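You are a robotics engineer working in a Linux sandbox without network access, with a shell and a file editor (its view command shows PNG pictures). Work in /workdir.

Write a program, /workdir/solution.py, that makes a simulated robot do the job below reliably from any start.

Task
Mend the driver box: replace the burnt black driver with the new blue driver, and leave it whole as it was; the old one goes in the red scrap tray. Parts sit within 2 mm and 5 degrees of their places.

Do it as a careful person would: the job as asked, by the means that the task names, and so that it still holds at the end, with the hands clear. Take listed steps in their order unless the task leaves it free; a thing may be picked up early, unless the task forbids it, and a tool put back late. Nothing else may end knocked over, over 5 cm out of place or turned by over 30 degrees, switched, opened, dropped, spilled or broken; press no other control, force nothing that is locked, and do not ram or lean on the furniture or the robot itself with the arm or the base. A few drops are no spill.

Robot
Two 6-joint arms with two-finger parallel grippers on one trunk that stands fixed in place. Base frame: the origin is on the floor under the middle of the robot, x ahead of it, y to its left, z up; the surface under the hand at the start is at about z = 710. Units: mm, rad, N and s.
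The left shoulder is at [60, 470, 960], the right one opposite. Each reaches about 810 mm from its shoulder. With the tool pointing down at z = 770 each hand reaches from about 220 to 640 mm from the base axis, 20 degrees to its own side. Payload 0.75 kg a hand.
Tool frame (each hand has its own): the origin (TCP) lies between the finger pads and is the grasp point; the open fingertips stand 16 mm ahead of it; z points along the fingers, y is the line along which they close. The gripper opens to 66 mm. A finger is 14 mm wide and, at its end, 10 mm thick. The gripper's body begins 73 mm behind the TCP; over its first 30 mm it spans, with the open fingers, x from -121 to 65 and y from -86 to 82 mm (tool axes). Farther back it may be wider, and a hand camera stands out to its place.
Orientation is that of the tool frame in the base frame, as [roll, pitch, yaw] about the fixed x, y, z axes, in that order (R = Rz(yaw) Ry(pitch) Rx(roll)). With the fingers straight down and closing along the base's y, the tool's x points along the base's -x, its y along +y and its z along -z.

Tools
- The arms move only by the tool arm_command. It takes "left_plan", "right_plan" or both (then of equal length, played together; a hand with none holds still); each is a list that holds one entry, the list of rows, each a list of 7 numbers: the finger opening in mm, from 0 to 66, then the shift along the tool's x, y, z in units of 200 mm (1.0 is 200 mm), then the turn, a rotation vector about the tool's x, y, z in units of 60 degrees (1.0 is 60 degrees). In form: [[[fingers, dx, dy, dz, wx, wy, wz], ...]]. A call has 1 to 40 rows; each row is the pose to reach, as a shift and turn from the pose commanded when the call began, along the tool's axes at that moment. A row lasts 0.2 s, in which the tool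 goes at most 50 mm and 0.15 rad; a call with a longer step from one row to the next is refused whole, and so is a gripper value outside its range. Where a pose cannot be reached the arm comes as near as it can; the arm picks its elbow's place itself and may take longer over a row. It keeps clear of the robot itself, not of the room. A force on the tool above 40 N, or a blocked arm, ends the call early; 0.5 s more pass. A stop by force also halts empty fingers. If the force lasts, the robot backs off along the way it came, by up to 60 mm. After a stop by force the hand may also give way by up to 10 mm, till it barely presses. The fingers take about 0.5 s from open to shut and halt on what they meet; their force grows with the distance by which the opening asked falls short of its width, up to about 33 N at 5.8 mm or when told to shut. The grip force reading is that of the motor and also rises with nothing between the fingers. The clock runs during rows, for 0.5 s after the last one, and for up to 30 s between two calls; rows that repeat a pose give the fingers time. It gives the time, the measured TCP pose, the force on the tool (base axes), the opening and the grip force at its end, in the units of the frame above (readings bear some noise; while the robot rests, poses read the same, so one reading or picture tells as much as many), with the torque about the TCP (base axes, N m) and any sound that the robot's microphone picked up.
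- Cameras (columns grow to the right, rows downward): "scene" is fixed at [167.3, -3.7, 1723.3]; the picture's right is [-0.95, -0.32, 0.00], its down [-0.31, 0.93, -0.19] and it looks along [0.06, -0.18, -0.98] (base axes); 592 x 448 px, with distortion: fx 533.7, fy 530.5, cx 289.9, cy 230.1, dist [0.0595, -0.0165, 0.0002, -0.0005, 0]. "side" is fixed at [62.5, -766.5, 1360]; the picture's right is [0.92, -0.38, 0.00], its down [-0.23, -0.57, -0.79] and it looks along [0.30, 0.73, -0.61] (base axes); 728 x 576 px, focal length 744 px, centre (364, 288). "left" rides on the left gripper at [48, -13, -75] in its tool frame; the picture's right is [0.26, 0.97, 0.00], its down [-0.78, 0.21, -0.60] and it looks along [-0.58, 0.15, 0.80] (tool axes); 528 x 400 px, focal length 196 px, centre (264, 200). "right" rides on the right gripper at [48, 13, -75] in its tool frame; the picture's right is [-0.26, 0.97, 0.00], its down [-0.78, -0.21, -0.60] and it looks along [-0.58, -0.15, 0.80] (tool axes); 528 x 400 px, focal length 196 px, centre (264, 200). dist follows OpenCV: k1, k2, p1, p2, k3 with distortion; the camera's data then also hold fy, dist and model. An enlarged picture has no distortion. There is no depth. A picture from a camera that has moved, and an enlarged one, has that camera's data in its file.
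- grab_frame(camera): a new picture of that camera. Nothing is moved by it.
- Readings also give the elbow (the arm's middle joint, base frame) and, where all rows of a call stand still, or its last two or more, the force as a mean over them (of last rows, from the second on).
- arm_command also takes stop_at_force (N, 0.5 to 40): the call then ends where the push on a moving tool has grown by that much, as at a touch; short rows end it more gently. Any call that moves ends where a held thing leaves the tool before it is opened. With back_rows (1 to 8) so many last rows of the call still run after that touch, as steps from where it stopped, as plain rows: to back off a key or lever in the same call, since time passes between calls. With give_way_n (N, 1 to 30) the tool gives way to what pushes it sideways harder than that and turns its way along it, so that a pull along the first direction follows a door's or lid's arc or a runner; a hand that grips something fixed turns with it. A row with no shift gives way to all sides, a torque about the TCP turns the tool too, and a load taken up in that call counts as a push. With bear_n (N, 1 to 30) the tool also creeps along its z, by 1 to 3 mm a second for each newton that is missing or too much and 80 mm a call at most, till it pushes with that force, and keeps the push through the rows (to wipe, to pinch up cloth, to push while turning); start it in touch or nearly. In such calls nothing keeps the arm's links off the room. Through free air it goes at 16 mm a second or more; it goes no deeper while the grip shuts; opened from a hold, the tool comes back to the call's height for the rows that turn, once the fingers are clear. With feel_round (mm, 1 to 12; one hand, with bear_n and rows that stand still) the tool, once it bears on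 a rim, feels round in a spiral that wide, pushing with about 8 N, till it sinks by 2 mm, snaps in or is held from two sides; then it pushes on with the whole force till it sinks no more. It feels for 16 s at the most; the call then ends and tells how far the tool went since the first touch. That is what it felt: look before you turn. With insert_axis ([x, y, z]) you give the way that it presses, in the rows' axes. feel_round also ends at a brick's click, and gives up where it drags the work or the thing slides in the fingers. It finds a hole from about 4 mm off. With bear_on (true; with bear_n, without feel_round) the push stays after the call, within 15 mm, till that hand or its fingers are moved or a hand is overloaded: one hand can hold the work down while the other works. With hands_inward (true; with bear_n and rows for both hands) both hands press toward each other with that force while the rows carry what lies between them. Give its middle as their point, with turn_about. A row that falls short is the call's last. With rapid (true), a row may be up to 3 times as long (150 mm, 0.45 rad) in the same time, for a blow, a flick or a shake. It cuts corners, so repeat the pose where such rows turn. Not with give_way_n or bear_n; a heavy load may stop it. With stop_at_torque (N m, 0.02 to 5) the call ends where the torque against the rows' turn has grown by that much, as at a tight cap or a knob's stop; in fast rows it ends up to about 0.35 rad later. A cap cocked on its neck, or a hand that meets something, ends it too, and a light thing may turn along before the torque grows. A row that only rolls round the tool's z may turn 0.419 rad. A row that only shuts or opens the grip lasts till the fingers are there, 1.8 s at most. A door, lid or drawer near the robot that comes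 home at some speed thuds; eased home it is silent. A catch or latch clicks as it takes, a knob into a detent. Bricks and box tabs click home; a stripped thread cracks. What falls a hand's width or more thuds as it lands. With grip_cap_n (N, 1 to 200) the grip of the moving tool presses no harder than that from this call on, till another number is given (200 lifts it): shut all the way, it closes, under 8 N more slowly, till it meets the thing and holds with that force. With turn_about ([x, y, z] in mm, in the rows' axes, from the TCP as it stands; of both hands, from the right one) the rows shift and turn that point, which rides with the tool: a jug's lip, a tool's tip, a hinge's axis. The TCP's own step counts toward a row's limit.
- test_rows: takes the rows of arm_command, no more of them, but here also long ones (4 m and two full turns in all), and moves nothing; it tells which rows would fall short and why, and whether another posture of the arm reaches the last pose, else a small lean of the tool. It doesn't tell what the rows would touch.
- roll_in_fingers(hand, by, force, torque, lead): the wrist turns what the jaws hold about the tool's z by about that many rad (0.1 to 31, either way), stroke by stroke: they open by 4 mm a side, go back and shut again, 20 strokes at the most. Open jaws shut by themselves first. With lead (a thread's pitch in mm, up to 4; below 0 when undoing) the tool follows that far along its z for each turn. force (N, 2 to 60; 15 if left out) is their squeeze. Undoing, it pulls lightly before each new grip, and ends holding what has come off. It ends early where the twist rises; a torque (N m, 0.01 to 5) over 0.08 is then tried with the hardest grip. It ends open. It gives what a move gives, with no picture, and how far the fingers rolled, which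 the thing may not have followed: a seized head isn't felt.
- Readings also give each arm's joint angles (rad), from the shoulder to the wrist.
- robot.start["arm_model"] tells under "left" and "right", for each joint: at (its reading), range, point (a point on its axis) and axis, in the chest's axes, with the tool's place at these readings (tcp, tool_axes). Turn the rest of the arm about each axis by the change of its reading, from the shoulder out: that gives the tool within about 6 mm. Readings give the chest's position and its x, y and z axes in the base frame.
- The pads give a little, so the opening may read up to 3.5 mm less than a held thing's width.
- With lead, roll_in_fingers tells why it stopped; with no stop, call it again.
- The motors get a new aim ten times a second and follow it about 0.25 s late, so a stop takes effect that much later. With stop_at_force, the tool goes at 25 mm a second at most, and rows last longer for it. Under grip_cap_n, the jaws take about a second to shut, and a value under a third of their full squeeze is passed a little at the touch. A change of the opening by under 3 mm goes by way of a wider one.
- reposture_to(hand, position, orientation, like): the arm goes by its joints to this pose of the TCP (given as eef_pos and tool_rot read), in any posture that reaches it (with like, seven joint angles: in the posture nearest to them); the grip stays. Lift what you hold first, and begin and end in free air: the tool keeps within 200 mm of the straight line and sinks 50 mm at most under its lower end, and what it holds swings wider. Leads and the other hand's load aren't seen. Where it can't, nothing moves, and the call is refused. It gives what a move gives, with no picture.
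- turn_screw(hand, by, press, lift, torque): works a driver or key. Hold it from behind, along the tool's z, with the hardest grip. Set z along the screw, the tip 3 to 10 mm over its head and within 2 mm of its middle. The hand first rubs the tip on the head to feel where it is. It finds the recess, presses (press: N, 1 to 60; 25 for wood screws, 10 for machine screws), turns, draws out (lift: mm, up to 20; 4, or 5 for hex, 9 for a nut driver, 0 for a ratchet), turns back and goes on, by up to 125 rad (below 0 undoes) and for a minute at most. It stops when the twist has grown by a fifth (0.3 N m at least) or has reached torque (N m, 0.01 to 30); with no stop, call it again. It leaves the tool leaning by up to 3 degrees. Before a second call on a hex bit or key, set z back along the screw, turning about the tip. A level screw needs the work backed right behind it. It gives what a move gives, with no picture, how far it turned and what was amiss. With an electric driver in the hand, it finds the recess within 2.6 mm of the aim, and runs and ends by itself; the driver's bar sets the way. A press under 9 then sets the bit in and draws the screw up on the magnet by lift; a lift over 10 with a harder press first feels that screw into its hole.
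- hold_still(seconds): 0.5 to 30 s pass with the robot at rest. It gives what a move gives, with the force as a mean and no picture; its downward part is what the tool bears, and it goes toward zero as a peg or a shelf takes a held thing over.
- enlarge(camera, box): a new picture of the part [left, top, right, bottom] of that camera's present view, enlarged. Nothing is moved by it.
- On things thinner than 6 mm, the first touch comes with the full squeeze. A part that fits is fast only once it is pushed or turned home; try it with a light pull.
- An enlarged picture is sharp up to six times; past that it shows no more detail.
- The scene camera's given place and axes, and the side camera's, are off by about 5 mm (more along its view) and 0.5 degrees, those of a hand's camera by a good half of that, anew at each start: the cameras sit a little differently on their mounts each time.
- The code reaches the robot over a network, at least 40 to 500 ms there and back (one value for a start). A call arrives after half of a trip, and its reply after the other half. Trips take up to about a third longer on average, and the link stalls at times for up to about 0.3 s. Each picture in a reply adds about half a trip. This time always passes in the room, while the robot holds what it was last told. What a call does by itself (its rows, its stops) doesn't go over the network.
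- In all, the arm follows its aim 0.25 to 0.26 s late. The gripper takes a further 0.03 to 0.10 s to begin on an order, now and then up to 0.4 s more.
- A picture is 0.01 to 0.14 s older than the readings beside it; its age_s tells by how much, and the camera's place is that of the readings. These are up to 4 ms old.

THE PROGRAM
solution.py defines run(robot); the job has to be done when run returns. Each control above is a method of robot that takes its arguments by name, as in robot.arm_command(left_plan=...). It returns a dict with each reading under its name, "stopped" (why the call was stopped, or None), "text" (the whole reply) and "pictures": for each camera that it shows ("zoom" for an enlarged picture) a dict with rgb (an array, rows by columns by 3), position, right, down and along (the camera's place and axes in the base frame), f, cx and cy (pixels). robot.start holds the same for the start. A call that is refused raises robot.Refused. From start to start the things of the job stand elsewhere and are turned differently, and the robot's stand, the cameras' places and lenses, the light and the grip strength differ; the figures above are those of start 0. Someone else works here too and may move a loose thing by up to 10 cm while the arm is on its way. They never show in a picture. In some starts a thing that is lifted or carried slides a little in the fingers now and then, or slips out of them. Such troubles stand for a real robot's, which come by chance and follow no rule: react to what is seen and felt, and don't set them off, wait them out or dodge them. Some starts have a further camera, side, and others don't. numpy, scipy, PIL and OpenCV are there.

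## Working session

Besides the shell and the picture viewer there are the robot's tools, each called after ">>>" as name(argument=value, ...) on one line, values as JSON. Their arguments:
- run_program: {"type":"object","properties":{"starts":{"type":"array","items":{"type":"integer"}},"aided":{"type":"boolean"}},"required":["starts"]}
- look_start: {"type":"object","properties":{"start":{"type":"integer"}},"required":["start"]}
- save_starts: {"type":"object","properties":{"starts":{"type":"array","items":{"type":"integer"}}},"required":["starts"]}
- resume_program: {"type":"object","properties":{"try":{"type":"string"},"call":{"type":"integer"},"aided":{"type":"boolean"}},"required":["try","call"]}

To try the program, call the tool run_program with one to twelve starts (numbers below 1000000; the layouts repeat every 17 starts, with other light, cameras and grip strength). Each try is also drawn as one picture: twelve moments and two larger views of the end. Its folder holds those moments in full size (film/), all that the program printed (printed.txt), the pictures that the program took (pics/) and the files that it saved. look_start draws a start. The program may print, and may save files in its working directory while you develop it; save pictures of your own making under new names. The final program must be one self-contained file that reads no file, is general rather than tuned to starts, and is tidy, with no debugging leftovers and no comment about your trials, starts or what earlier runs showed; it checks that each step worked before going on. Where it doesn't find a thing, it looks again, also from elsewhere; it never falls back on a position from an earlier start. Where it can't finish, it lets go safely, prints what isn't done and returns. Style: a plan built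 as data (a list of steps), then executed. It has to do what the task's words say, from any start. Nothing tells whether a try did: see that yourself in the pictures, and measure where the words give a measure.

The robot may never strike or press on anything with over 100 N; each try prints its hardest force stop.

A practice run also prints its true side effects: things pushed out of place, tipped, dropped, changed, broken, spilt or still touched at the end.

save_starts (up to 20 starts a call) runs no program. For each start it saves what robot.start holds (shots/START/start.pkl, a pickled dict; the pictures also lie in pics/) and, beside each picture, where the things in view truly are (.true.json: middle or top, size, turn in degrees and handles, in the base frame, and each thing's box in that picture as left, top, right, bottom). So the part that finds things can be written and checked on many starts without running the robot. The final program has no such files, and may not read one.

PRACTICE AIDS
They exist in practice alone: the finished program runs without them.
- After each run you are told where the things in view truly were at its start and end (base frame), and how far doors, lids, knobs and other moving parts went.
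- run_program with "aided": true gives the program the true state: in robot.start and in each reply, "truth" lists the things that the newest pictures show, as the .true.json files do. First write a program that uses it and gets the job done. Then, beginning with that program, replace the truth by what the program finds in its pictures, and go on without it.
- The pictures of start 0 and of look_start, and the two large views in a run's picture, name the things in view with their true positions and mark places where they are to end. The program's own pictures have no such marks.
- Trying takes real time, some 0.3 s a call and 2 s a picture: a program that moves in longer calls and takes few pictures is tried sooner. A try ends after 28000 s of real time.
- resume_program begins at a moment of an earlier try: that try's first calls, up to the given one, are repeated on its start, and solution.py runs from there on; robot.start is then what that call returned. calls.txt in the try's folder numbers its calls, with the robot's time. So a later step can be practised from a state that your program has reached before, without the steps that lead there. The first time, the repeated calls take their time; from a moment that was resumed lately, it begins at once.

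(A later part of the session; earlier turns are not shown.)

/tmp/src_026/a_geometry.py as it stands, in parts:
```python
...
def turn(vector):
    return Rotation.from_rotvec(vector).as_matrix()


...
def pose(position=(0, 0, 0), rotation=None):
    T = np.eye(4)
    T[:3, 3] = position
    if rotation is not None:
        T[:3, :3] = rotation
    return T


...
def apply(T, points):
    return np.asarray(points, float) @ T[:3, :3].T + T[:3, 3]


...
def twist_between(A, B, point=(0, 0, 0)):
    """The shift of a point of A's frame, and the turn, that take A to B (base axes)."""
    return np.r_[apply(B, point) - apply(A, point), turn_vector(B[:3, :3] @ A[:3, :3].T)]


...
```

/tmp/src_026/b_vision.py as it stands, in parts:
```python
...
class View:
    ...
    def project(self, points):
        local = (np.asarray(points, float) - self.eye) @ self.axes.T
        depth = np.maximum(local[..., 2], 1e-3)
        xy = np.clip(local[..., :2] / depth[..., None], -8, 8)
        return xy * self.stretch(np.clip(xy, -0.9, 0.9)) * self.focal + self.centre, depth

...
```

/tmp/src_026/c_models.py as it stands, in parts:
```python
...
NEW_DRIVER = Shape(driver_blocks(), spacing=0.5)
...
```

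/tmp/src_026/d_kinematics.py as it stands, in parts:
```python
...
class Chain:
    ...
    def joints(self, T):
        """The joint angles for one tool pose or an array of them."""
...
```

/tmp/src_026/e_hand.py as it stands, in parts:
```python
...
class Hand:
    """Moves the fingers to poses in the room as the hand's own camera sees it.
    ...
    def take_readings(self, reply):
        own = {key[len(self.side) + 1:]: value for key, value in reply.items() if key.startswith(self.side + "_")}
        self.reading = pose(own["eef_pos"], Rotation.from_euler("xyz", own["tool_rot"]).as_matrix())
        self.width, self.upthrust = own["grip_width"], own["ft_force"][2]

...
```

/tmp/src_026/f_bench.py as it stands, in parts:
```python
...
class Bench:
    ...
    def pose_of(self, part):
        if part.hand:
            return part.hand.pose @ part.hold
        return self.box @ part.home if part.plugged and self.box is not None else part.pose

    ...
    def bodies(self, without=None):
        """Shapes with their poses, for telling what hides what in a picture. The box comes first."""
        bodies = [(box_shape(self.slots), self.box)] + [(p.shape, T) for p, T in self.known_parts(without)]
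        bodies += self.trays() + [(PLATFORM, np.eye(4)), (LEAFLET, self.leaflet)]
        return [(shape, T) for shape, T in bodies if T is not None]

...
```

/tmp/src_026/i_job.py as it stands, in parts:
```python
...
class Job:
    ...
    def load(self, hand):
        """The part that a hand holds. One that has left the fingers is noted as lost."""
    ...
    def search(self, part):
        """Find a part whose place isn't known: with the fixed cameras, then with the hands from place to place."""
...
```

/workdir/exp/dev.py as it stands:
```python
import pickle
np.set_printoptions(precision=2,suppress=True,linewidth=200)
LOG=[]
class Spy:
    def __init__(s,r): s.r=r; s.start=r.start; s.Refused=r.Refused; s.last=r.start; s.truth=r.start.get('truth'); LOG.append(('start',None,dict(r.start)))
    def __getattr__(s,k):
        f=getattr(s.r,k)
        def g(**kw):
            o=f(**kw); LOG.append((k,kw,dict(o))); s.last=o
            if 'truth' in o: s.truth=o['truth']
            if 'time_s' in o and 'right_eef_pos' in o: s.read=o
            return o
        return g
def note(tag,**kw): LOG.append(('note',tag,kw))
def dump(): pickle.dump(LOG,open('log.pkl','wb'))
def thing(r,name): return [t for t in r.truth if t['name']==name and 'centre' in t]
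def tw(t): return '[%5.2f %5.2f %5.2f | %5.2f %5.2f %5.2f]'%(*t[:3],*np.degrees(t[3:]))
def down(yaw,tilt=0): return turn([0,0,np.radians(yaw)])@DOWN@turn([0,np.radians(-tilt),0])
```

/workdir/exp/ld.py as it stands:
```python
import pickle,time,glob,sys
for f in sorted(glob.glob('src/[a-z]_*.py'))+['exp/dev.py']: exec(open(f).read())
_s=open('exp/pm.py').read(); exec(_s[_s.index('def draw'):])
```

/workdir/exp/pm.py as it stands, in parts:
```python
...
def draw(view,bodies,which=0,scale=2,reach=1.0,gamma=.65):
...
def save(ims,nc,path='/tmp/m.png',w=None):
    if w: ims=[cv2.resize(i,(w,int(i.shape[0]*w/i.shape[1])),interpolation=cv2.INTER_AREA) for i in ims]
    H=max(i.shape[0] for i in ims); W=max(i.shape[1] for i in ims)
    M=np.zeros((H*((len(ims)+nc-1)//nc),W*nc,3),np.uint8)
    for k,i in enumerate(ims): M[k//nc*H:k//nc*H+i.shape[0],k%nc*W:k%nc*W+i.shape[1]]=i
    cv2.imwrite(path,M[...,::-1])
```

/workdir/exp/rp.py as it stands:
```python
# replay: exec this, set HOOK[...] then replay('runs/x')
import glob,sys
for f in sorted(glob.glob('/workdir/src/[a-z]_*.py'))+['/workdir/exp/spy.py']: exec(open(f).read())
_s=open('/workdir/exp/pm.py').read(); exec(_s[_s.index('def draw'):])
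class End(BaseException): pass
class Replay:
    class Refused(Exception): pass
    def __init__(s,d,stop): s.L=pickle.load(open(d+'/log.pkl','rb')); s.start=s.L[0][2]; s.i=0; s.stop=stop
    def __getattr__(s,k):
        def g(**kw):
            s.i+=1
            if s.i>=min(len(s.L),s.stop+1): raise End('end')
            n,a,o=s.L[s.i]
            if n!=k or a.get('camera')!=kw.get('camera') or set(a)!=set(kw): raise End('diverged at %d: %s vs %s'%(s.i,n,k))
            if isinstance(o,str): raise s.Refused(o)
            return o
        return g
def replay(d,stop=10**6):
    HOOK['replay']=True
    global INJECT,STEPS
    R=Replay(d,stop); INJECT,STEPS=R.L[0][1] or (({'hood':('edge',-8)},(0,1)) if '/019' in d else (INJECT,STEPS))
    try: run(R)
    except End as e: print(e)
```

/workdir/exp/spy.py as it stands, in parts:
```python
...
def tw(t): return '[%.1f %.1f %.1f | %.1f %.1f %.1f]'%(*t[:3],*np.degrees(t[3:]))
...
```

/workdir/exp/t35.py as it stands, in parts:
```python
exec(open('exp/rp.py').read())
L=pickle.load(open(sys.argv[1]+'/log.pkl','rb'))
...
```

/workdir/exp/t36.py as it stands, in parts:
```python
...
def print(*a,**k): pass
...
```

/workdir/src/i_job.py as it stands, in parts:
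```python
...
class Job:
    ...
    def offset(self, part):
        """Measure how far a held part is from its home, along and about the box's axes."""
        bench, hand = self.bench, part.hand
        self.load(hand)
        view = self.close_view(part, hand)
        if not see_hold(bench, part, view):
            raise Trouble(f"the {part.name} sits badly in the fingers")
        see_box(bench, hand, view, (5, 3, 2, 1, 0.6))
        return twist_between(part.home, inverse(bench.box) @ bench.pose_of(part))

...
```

>>> run_program(starts=[120], aided=true)

```text
start 120: the program ran to its end; ended at 50 s after 79 calls; force stops 0; side effects: none; picture: runs/027_start120/film.png
truly, at the start (base frame, mm): blue driver middle [455.0, -3.0, 768.0], turned -90.0 degrees; blue driver middle [455.0, -41.0, 768.0], turned -90.0 degrees; blue driver middle [554.0, -67.0, 722.0], turned 93.0 degrees; blue driver middle [455.0, -117.0, 768.0], turned -90.0 degrees; white slotted hood middle [455.0, -60.0, 770.0], turned -90.0 degrees; burnt black driver middle [455.0, -79.0, 768.0], turned -90.0 degrees; red scrap tray top [405.0, -260.0, 714.0], turned -90.0 degrees; green spares tray middle [405.0, 130.0, 714.0], turned -90.0 degrees; red scrap tray middle [405.0, -260.0, 722.0], turned -90.0 degrees; stepper driver box middle [455.0, -60.0, 736.0], turned -90.0 degrees; leaflet middle [745.0, -3.0, 843.0], turned -74.0 degrees
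truly, at the end (base frame, mm): blue driver middle [455.0, -3.0, 768.0], turned -90.0 degrees; blue driver middle [455.0, -41.0, 768.0], turned -90.0 degrees; blue driver middle [554.0, -67.0, 722.0], turned 93.0 degrees; blue driver middle [455.0, -117.0, 768.0], turned -90.0 degrees; white slotted hood middle [455.0, -60.0, 770.0], turned -90.0 degrees; burnt black driver middle [455.0, -79.0, 768.0], turned -90.0 degrees; red scrap tray top [405.0, -260.0, 714.0], turned -90.0 degrees; stepper driver box middle [455.0, -60.0, 736.0], turned -90.0 degrees; green spares tray middle [405.0, 130.0, 714.0], turned -90.0 degrees; red scrap tray middle [405.0, -260.0, 722.0], turned -90.0 degrees; leaflet middle [745.0, -3.0, 843.0], turned -74.0 degrees
start 66.0 [(320, -70, 5, 714, 'he shoulder)'), (340, -70, 5, 746, 'he shoulder)'), (340, -70, 10, 718, 'he shoulder)')]
parked 66.0 [(320, -70, 5, 714, 'he shoulder)'), (340, -70, 5, 746, 'he shoulder)'), (340, -70, 10, 718, 'he shoulder)')]
parked 12.0 [(320, -70, 5, 714, 'he shoulder)'), (340, -70, 5, 746, 'he shoulder)'), (340, -70, 10, 718, 'he shoulder)')]
800 [317.2, -26.6, 805.7] []
780 [318.7, -29.4, 788.5] []
760 [319.7, -28.5, 768.0] []
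745 [319.1, -27.1, 751.4] []
```

```bash
cd /workdir && cat > exp/t38.py <<'EOF'
exec(open('exp/ld.py').read())
for d in sorted(glob.glob('runs/01[2-9]*')+glob.glob('runs/02[0-6]*')):
    try: L=pickle.load(open(d+'/log.pkl','rb'))
    except Exception: continue
    if L[0][0]!='start': continue
    H={s:Hand(type('R',(),{'start':L[0][2]})(),s) for s in('left','right')}
    for i,(k,a,o) in enumerate(L):
        if k=='reposture_to' and not isinstance(o,str): H[a['hand']].aim=pose(a['position'],Rotation.from_euler('xyz',a['orientation']).as_matrix())
        if k!='arm_command' or isinstance(o,str): continue
        side='left' if 'left_plan' in a else 'right'; h=H[side]; r=np.array(a[side+'_plan'][0][-1]); h.aim=h.aim@pose(r[1:4]*200,turn(r[4:]*np.radians(60))); h.take_readings(o)
        body='body' in o['text']
        if body or (h.upthrust>12 and h.width<15 and h.aim[0,3]<420):
            print(d[5:],i,side[0],'BODY' if body else '',o.get('heard',''),'aim',np.round(h.aim[:3,3]),'lead',np.round((h.chain.joints(h.aim)-h.joints)*1e3),'q',h.joints,'F%.0f'%h.upthrust)
EOF
python exp/t38.py | cut -c1-170 | tail -40
```

```text
022_start112 90 l  snap aim [392.  76. 762.] lead [  2.  32.  24. -20.  -9.  11.] q [-0.86 -0.57  1.05 -0.01  1.07  2.29] F18
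022_start113 62 r   aim [ 405. -199.  737.] lead [ -0.  30.  -6.  -1. -17.   5.] q [ 0.79 -0.75  1.61 -0.45  0.67 -1.48] F20
022_start114 61 r   aim [ 306. -163.  736.] lead [  2.  27.  -5. -11. -16.  14.] q [ 0.98 -0.81  1.73 -0.28  0.67  1.75] F16
022_start114 91 l  snap aim [338.  30. 761.] lead [ -5.  34.  28.  -6. -14.   2.] q [-1.03 -0.55  1.02  0.09  1.08  2.03] F20
022_start115 54 r   aim [ 413. -305.  736.] lead [  0.  29.   4.   3. -17.  -6.] q [ 0.42 -0.79  1.67  0.04  0.75  0.4 ] F17
022_start116 57 r   aim [ 368. -267.  737.] lead [ -5.  22.   2.  -0. -16.  -0.] q [ 0.56 -0.81  1.73  0.08  0.76  0.55] F15
022_start116 100 r  snap aim [397. -94. 761.] lead [-4. 38. 14.  8. -6. -5.] q [ 0.84 -0.57  1.06  0.01  1.11 -2.25] F17
023_start115 54 r   aim [ 416. -304.  737.] lead [ -0.  23.  -2.  -2. -23.   2.] q [ 0.42 -0.79  1.67  0.05  0.76  0.39] F14
023_start117 65 r   aim [ 308. -263.  737.] lead [  1.  22.  -3.   2. -14.   2.] q [ 0.67 -0.9   1.94  0.05  0.63  0.51] F14
023_start118 60 r   aim [ 268. -260.  730.] lead [  3.  34.  -7.  13. -19.  -5.] q [ 0.71 -0.91  2.    0.18  0.66  0.52] F23
023_start119 60 r   aim [ 260. -261.  735.] lead [  0.  25.  -4.   5. -15.  -3.] q [ 0.66 -0.88  1.95  0.31  0.78  0.35] F16
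024_start115 55 r   aim [ 412. -307.  735.] lead [  2.  22.   6.   1. -13.   1.] q [ 0.42 -0.78  1.67  0.05  0.75  0.38] F15
024_start117 58 r   aim [ 306. -264.  736.] lead [ -1.  25.   9.  -0. -22.   6.] q [ 0.67 -0.91  1.93  0.06  0.64  0.5 ] F21
024_start117 114 l  snap aim [346. -76. 760.] lead [  4.  40.  15. -15.  -3.   2.] q [-1.19 -0.26  0.47  0.33  1.19 -1.3 ] F15
024_start118 55 r   aim [ 268. -260.  731.] lead [  5.  30.  -5.   7. -21.   2.] q [ 0.71 -0.91  2.    0.19  0.66  0.5 ] F24
024_start118 127 r  snap aim [300. -82. 770.] lead [-5. 22.  7.  2. -1. -3.] q [ 1.04 -0.75  1.42 -0.06  0.87 -2.1 ] F16
024_start118 128 r   aim [303. -75. 783.] lead [-1. -4.  2. -1. -5.  1.] q [ 1.04 -0.75  1.43 -0.07  0.87 -2.1 ] F13
024_start119 60 r   aim [ 261. -259.  735.] lead [  2.  28.  -5.   5. -16.  -5.] q [ 0.66 -0.88  1.95  0.31  0.79  0.35] F20
024_start119 101 l   aim [300. -56. 754.] lead [ 2. 46. 27. -8. -6. -1.] q [-1.2  -0.31  0.53  0.17  1.31  1.81] F21
024_start119 102 l BODY  aim [298. -51. 740.] lead [  2.  70.  25. -10.  -3.   0.] q [-1.2  -0.3   0.53  0.17  1.31  1.81] F22
024_start119 127 l   aim [305. -60. 768.] lead [  7.  33.   5. -10.   5.   3.] q [-1.19 -0.31  0.53  0.14  1.32  1.83] F18
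024_start119 128 l   aim [302. -55. 754.] lead [ 9. 47. 13. -4.  4.  1.] q [-1.19 -0.3   0.52  0.13  1.32  1.83] F20
024_start119 129 l BODY  aim [299. -49. 737.] lead [10. 76.  9. -2. 12.  1.] q [-1.19 -0.3   0.52  0.13  1.32  1.83] F20
024_start119 156 l   aim [391.  76. 740.] lead [ -1.  19. -27.   4.  -3.   3.] q [-0.76 -0.48  1.07 -0.33  1.09 -0.68] F15
024_start119 176 l  snap aim [301. -63. 766.] lead [  1.  36. -16.  -1.  20.  -0.] q [-1.2  -0.3   0.54  0.16  1.3   1.81] F15
026_start117 55 r   aim [ 308. -262.  736.] lead [  3.  27.   0.   0. -18.   1.] q [ 0.68 -0.91  1.94  0.05  0.63  0.52] F19
026_start117 73 l   aim [234. -65. 733.] lead [ -5.  30.  -2.  -8. -14.   3.] q [-1.18 -0.33  0.72 -0.22  1.2   2.03] F14
026_start117 99 r  snap aim [349. -93. 767.] lead [-8. 32. 10. 11.  2. -8.] q [ 1.   -0.72  1.37 -0.26  0.86 -2.08] F14
026_start119 56 r   aim [ 260. -262.  735.] lead [  2.  28.  -4.   4. -19.  -3.] q [ 0.65 -0.88  1.96  0.31  0.78  0.35] F19
026_start119 100 r  snap aim [301. -89. 766.] lead [-2. 33. 15. 12. -7. -2.] q [ 1.1  -0.8   1.54 -0.33  0.73  1.29] F18
026_start120 77 r   aim [340. -45. 730.] lead [ 0. 17.  4. 12. -9.  3.] q [ 1.1  -0.41  0.95 -0.33  1.19 -0.83] F13
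026_start121 66 r   aim [ 315. -211.  736.] lead [ -2.  18.   4.   2. -24.  -9.] q [ 0.75 -0.84  1.79  0.12  0.69  0.66] F17
026_start121 86 r  snap aim [352. -43. 760.] lead [ 6. 31. 27. -2. -7. -2.] q [ 0.95 -0.53  0.98  0.04  1.13  0.94] F16
026_start123 60 r   aim [ 266. -213.  742.] lead [ -0.  10.   1.  -2. -13.   3.] q [ 0.84 -0.88  1.87  0.14  0.72  0.66] F18
026_start123 91 l BODY  aim [299. -16. 757.] lead [  2.  42.   2. -17.  -5.   5.] q [-1.19 -0.47  0.89  0.25  1.15  1.94] F15
026_start123 117 l   aim [301. -19. 764.] lead [ 0. 31. -1. -2. -7. -3.] q [-1.16 -0.45  0.83  0.15  1.21  2.  ] F22
026_start123 118 l BODY  aim [298. -14. 752.] lead [ 1. 48.  6. -5. -9. -1.] q [-1.17 -0.44  0.83  0.15  1.22  2.  ] F24
026_start123 151 l  snap aim [314. -15. 764.] lead [ 1. 29.  3.  0.  4. -1.] q [-1.16 -0.46  0.86  0.22  1.16 -1.15] F17
026_start135 56 r   aim [ 264. -257.  730.] lead [  2.  35.  -8.   9. -19.  -8.] q [ 0.72 -0.91  2.    0.19  0.65  0.51] F25
026_start135 81 r  snap aim [298. -81. 765.] lead [-2. 33. 10. 11. -0. -2.] q [ 1.17 -0.79  1.57 -0.55  0.7   1.51] F16
```

```bash
cd /workdir && cat > exp/t39.py <<'EOF'
import glob,re
for d in sorted(glob.glob('runs/02[0-9]*/trace.txt')+glob.glob('runs/0[3-9]*/trace.txt')):
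    L=open(d).read().splitlines(); out=[]; cur=None; last=None; side=''
    for l in L:
        if ' carry ' in l: side=l.split('carry ')[1][:3]+('L' if 'left' in l else 'R')
        if ' offset ' in l:
            if cur: out.append(cur)
            cur=None; last=l.split('offset ')[1]
        m=re.search(r'push (-\d+) miss \[(\S+) (\S+) (\S+) .*Fz (\S+)',l)
        if 'snap' in l and last: cur=(cur or f'{side} {last}')+' SNAP'
        if m and last: cur=(cur or f'{side} {last}')+' (%s: %s %s %s F%s)'%m.groups()
        if 'cannot reach' in l and last: cur=(cur or f'{side} {last}')+' BODY'
    if cur: out.append(cur)
    for o in out:
        if o[:3]=='new' or 'SNAP (-8' not in o: print(d[5:17],o)
EOF
python exp/t39.py
```

```text
020_start102 newR [0.8 0.0 5.4 | 0.7 0.0 0.2] SNAP (-8: -0.5 0.1 -0.6 F14.2)
020_start103 newR [-0.5 0.1 6.2 | 0.0 0.3 0.0] SNAP (-8: 0.0 0.4 -1.2 F17.3)
020_start103 hooR [1.2 0.8 9.4 | -0.1 -0.0 0.4] (-8: 0.0 -1.6 3.5 F17.7) SNAP (-13: -0.2 -2.9 -0.5 F28.3)
020_start104 newR [0.8 0.1 6.1 | -0.1 0.1 0.2] SNAP (-8: 0.2 -0.4 -0.5 F15.1)
020_start104 newR [1.0 0.2 6.2 | 0.1 0.1 -0.1] SNAP (-8: -0.7 -0.2 0.4 F19.5)
020_start106 newL [-0.1 0.3 5.0 | -0.5 0.1 0.1] SNAP (-8: -2.2 -0.7 -0.8 F14.8)
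020_start106 newR [0.0 0.2 6.3 | -0.5 0.2 -0.2] SNAP (-8: -0.2 0.2 -0.6 F23.2)
020_start106 newR [0.0 0.2 6.7 | 0.3 0.1 0.1] SNAP (-8: 0.0 0.1 0.4 F16.9)
020_start106 newR [0.8 0.1 6.0 | 0.5 -0.3 -0.0] SNAP (-8: -1.3 -0.1 0.3 F17.8)
020_start106 hooR [0.0 -0.7 9.0 | -0.0 0.1 0.0] (-8: -0.3 0.6 3.8 F17.7) SNAP (-13: -1.0 2.6 -0.9 F22.9)
021_start105 newL [0.8 -0.1 6.6 | -0.5 -0.1 -0.2] SNAP (-8: -1.4 -1.2 -0.8 F16.7)
021_start107 newR [-0.1 0.1 5.8 | 0.4 0.2 -0.2] SNAP (-8: 0.2 -0.1 -0.9 F17.6)
021_start109 newR [-1.1 -0.1 5.9 | 0.3 1.0 -0.1] SNAP (-8: 1.5 -0.3 -0.1 F18.8)
021_start110 newR [0.1 -0.1 6.4 | 0.6 -0.2 0.3] SNAP (-8: 0.9 1.0 0.2 F16.5)
021_start111 newR [0.3 0.5 8.1 | 0.1 1.7 0.1] SNAP (-8: -1.0 1.8 -0.8 F16.5)
022_start108 newL [-0.1 -0.3 4.3 | -0.0 -0.4 0.2] SNAP (-8: 0.1 2.0 -1.0 F17.7)
022_start112 newL [0.3 0.4 5.4 | 0.5 0.0 0.0] SNAP (-8: -0.1 -1.6 -0.3 F18.2)
022_start113 newR [0.8 0.1 6.8 | 0.0 -0.5 -0.2] SNAP (-8: -0.7 0.2 -0.6 F16.4)
022_start114 newL [-0.6 -0.1 4.3 | 0.6 2.6 -0.3] SNAP (-8: 1.9 0.0 -0.9 F20.5)
022_start116 newR [1.0 0.1 5.5 | -0.1 -0.9 -0.2] SNAP (-8: -1.7 -0.2 -0.7 F17.1)
024_start115 newR [-0.4 0.1 5.8 | 0.2 0.5 0.2] SNAP (-8: 0.4 0.0 -0.5 F18.2)
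024_start117 newL [0.4 -0.2 6.4 | 0.1 -0.3 0.0] SNAP (-8: -0.6 -0.2 -0.4 F15.4)
024_start118 newR [1.1 -0.1 5.8 | 0.1 -0.2 -0.2] SNAP (-8: -1.7 -0.1 -0.6 F16.0)
024_start119 newL [0.9 0.4 7.4 | -0.4 1.3 0.2] (-8: 0.7 -3.2 4.8 F21.3) BODY
024_start119 newL [1.0 0.2 5.3 | -0.3 -0.9 0.2] (-8: -0.4 -1.7 4.7 F18.4) (-13: -3.5 -2.0 0.5 F20.5) BODY
024_start119 newL [0.3 4.4 20.1 | -0.0 3.3 -2.6] BODY
024_start119 newL [-0.1 -0.0 6.8 | -1.2 2.1 -0.7] SNAP (-8: -0.5 -1.7 -1.0 F15.0)
026_start117 newR [0.9 -0.0 6.0 | 0.4 -1.3 0.4] SNAP (-8: -2.1 1.2 -0.2 F14.2)
026_start119 newR [0.4 0.0 6.1 | -0.2 -0.1 0.1] SNAP (-8: 0.2 0.2 -0.3 F17.9)
026_start120 newR [-0.5 0.3 5.8 | 0.2 0.1 -0.2] SNAP (-8: 0.2 -0.1 -0.1 F16.7)
026_start121 newR [-0.4 0.2 6.3 | 0.2 0.2 -0.2] SNAP (-8: 1.1 -0.6 -0.3 F16.1)
026_start123 newL [1.1 -0.6 6.6 | -0.1 -1.2 0.2] BODY
026_start123 newL [0.4 0.0 5.1 | -0.3 -0.0 0.1] (-8: -0.3 0.9 1.6 F21.6) BODY
026_start123 newL [0.4 0.0 5.7 | -0.5 -0.2 0.3] SNAP (-8: -0.2 0.3 -0.4 F16.7)
026_start135 newR [1.2 -0.0 5.9 | 0.7 -0.0 -0.4] SNAP (-8: -0.4 -0.1 -0.5 F15.6)
```

```bash
cd /workdir && cat > exp/t40.py <<'EOF'
exec(open('exp/ld.py').read()); import re
for d in sys.argv[1:]:
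    L=pickle.load(open(d+'/log.pkl','rb')); T=open(d+'/trace.txt').read().splitlines(); print(d); part=''
    for k,l in enumerate(T):
        if ' carry ' in l: part=l.split('carry ')[1][:3]
        if part=='new' and (' offset ' in l or ' push -' in l):
            n=int(l.split()[0]); tr=L[n][2].get('truth') or []
            box=[t['centre'] for t in L[0][2]['truth'] if t['name']=='stepper driver box'][0]
            ds=[(np.subtract(t['centre'],box)+(0,19,-31),t['yaw']+90,t['tilt']) for t in tr if t['name']=='blue driver' and abs(t['centre'][1]-box[1]+19)<12]
            if ' push' in l or float(l.split('[')[1].split()[2])<10: print(l[:60],'| truth',*(ds[0] if ds else ()))
EOF
python exp/t40.py runs/026_start123 runs/024_start119
```

```text
runs/026_start123
   81 187.1 offset [-0.1 -1.4 7.7 | -0.1 -0.1 -0.2] | truth [ 0. -2.  7.] 0.0 6
   84 191.1 offset [-1.4 4.2 2.4 | 0.8 -0.5 0.2] | truth [-1.  4.  2.] 1.0 6
   87 195.0 offset [0.5 -2.6 7.0 | -0.2 0.4 0.3] | truth [ 1. -3.  7.] 1.0 6
   90 198.9 offset [1.1 -0.6 6.6 | -0.1 -1.2 0.2] | truth [ 1. -1.  6.] 1.0 6
  107 244.2 offset [-3.3 -2.9 4.8 | 0.1 1.3 -0.1] | truth [-2. -3.  4.] 1.0 8
  110 247.8 offset [2.0 0.3 5.6 | -0.1 -2.6 -0.1] | truth [2. 0. 5.] 1.0 10
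  113 251.8 offset [-1.3 -0.1 4.7 | 0.0 1.0 -0.2] | truth [0. 0. 5.] 1.0 8
  116 255.7 offset [0.4 0.0 5.1 | -0.3 -0.0 0.1] | truth [1. 0. 5.] 1.0 9
  117 259.9 push -8 miss [-0.3 0.9 1.6 | 0.1 0.0 -0.0] w 11. | truth [ 0. -1.  3.] 1.0 19
  150 338.5 offset [0.4 0.0 5.7 | -0.5 -0.2 0.3] | truth [0. 0. 6.] 0.0 1
  151 342.7 push -8 miss [-0.2 0.3 -0.4 | -0.2 -0.0 0.1] w 1 | truth [0. 0. 0.] 0.0 1
  152 345.4 push -0.5 miss [-0.3 -0.2 -0.2 | -0.0 -0.0 -0.1] | truth [0. 0. 0.] 0.0 1
runs/024_start119
  100 188.0 offset [0.9 0.4 7.4 | -0.4 1.3 0.2] | truth [3. 2. 8.] 0.0 1
  101 192.1 push -8 miss [0.7 -3.2 4.8 | -0.5 -0.4 -0.2] w 1 | truth [3. 1. 6.] 0.0 3
  117 228.5 offset [-0.2 4.0 3.2 | 0.3 0.1 -0.2] | truth [2. 6. 4.] 0.0 3
  120 231.5 offset [-0.7 2.6 2.4 | 0.6 0.9 -0.3] | truth [1. 4. 3.] 0.0 3
  123 234.6 offset [1.8 -3.4 8.7 | -0.3 -0.0 -0.1] | truth [ 4. -2.  9.] 0.0 3
  126 237.5 offset [1.0 0.2 5.3 | -0.3 -0.9 0.2] | truth [2. 2. 6.] 0.0 3
  127 242.2 push -8 miss [-0.4 -1.7 4.7 | -0.5 -0.7 -0.1] w  | truth [3. 2. 6.] 0.0 3
  128 244.3 push -13 miss [-3.5 -2.0 0.5 | -0.2 -0.2 -0.3] w | truth [0. 2. 3.] 0.0 15
  175 343.5 offset [-0.1 -0.0 6.8 | -1.2 2.1 -0.7] | truth [2. 2. 7.] 0.0 1
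  176 347.9 push -8 miss [-0.5 -1.7 -1.0 | -0.7 -0.1 -0.4] w | truth [1. 2. 0.] 0.0 2
  177 350.6 push -0.5 miss [-0.0 -0.2 -0.1 | -0.1 -0.2 -0.1] | truth [1. 2. 0.] 0.0 2
```

```bash
cd /workdir && cat > exp/t41.py <<'EOF'
import sys
src=sys.argv[3] if len(sys.argv)>3 else '/workdir/src'
_s=open('exp/rp.py').read().replace("'/workdir/src/",repr(src)[:-1]+'/'); exec(_s)
ims=[]; N=[int(a) for a in sys.argv[2].split(',')]
def crop(im,v,T):
    u=v.project(apply(T,NEW_DRIVER.corners))[0]*3; a=np.maximum(u.min(0)-30,0).astype(int); b=(u.max(0)+30).astype(int); c=im[a[1]:b[1],a[0]:b[0]]
    return cv2.resize(c,None,fx=520/max(c.shape[:2]),fy=520/max(c.shape[:2]),interpolation=cv2.INTER_AREA)
def h(n,o,b,p,v):
    if n in N:
        T=b.pose_of(p); ims.append(crop(draw(v,[(p.shape,T)]+b.bodies(p),scale=3),v,T)); builtins.print(n,tw(twist_between(np.eye(4),p.grasp.pose@p.hold)),v.focal)
HOOK['see_hold']=h
def print(*a,**k): pass
replay(sys.argv[1],max(N)+1)
save(ims,3)
EOF
python exp/t41.py runs/026_start123 75,77,90; grep -n "fingers\|hold\|driver fits" runs/026_start123/trace.txt | sed -n '1,4p;14,26p'
```

```text
75 [3.4 -0.1 1.6 | -0.2 0.1 0.0] [752.4 752.4]
77 [1.6 -0.1 2.1 | -0.4 5.1 -0.5] [477.1 477.1]
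90 [2.0 -0.1 2.3 | -0.5 5.3 -0.3] [413.2 413.2]
1:    1   0.0 fingers left [3.09 0.39 1.82]
3:    3   7.4 fingers left [3.09 0.39 1.81]
4:    4   7.4 fingers right [ 5.06  0.65 -1.01]
6:    6  14.7 fingers right [ 5.04  0.66 -0.95]
131:   75 176.9 hold True [3.4 -0.1 1.6 | -0.2 0.1 0.0]
134:   77 182.2 driver fits ['0.47+0.75 n150 (304 -33 791 y-1 t5)']
135:   77 182.2 hold True [1.6 -0.1 2.1 | -0.4 5.1 -0.5]
140:   79 184.9 driver fits ['0.51+0.78 n150 (308 -34 766 y-0 t1)']
141:   79 184.9 hold True [1.6 -0.1 2.3 | -0.5 5.8 -0.5]
146:   81 187.1 driver fits ['0.51+0.72 n142 (310 -35 763 y-0 t0)']
147:   81 187.1 hold True [1.6 -0.0 2.7 | -0.5 6.1 -0.6]
153:   84 191.1 driver fits ['0.50+0.74 n125 (308 -29 758 y0 t1)']
154:   84 191.1 hold True [1.6 -0.1 2.4 | -0.4 5.6 -0.6]
160:   87 195.0 driver fits ['0.52+0.76 n145 (311 -36 762 y0 t1)']
161:   87 195.0 hold True [1.5 -0.1 2.5 | -0.5 6.1 -0.5]
167:   90 198.9 driver fits ['0.55+0.73 n138 (311 -34 762 y0 t1)']
168:   90 198.9 hold True [2.0 -0.1 2.3 | -0.5 5.3 -0.3]
```

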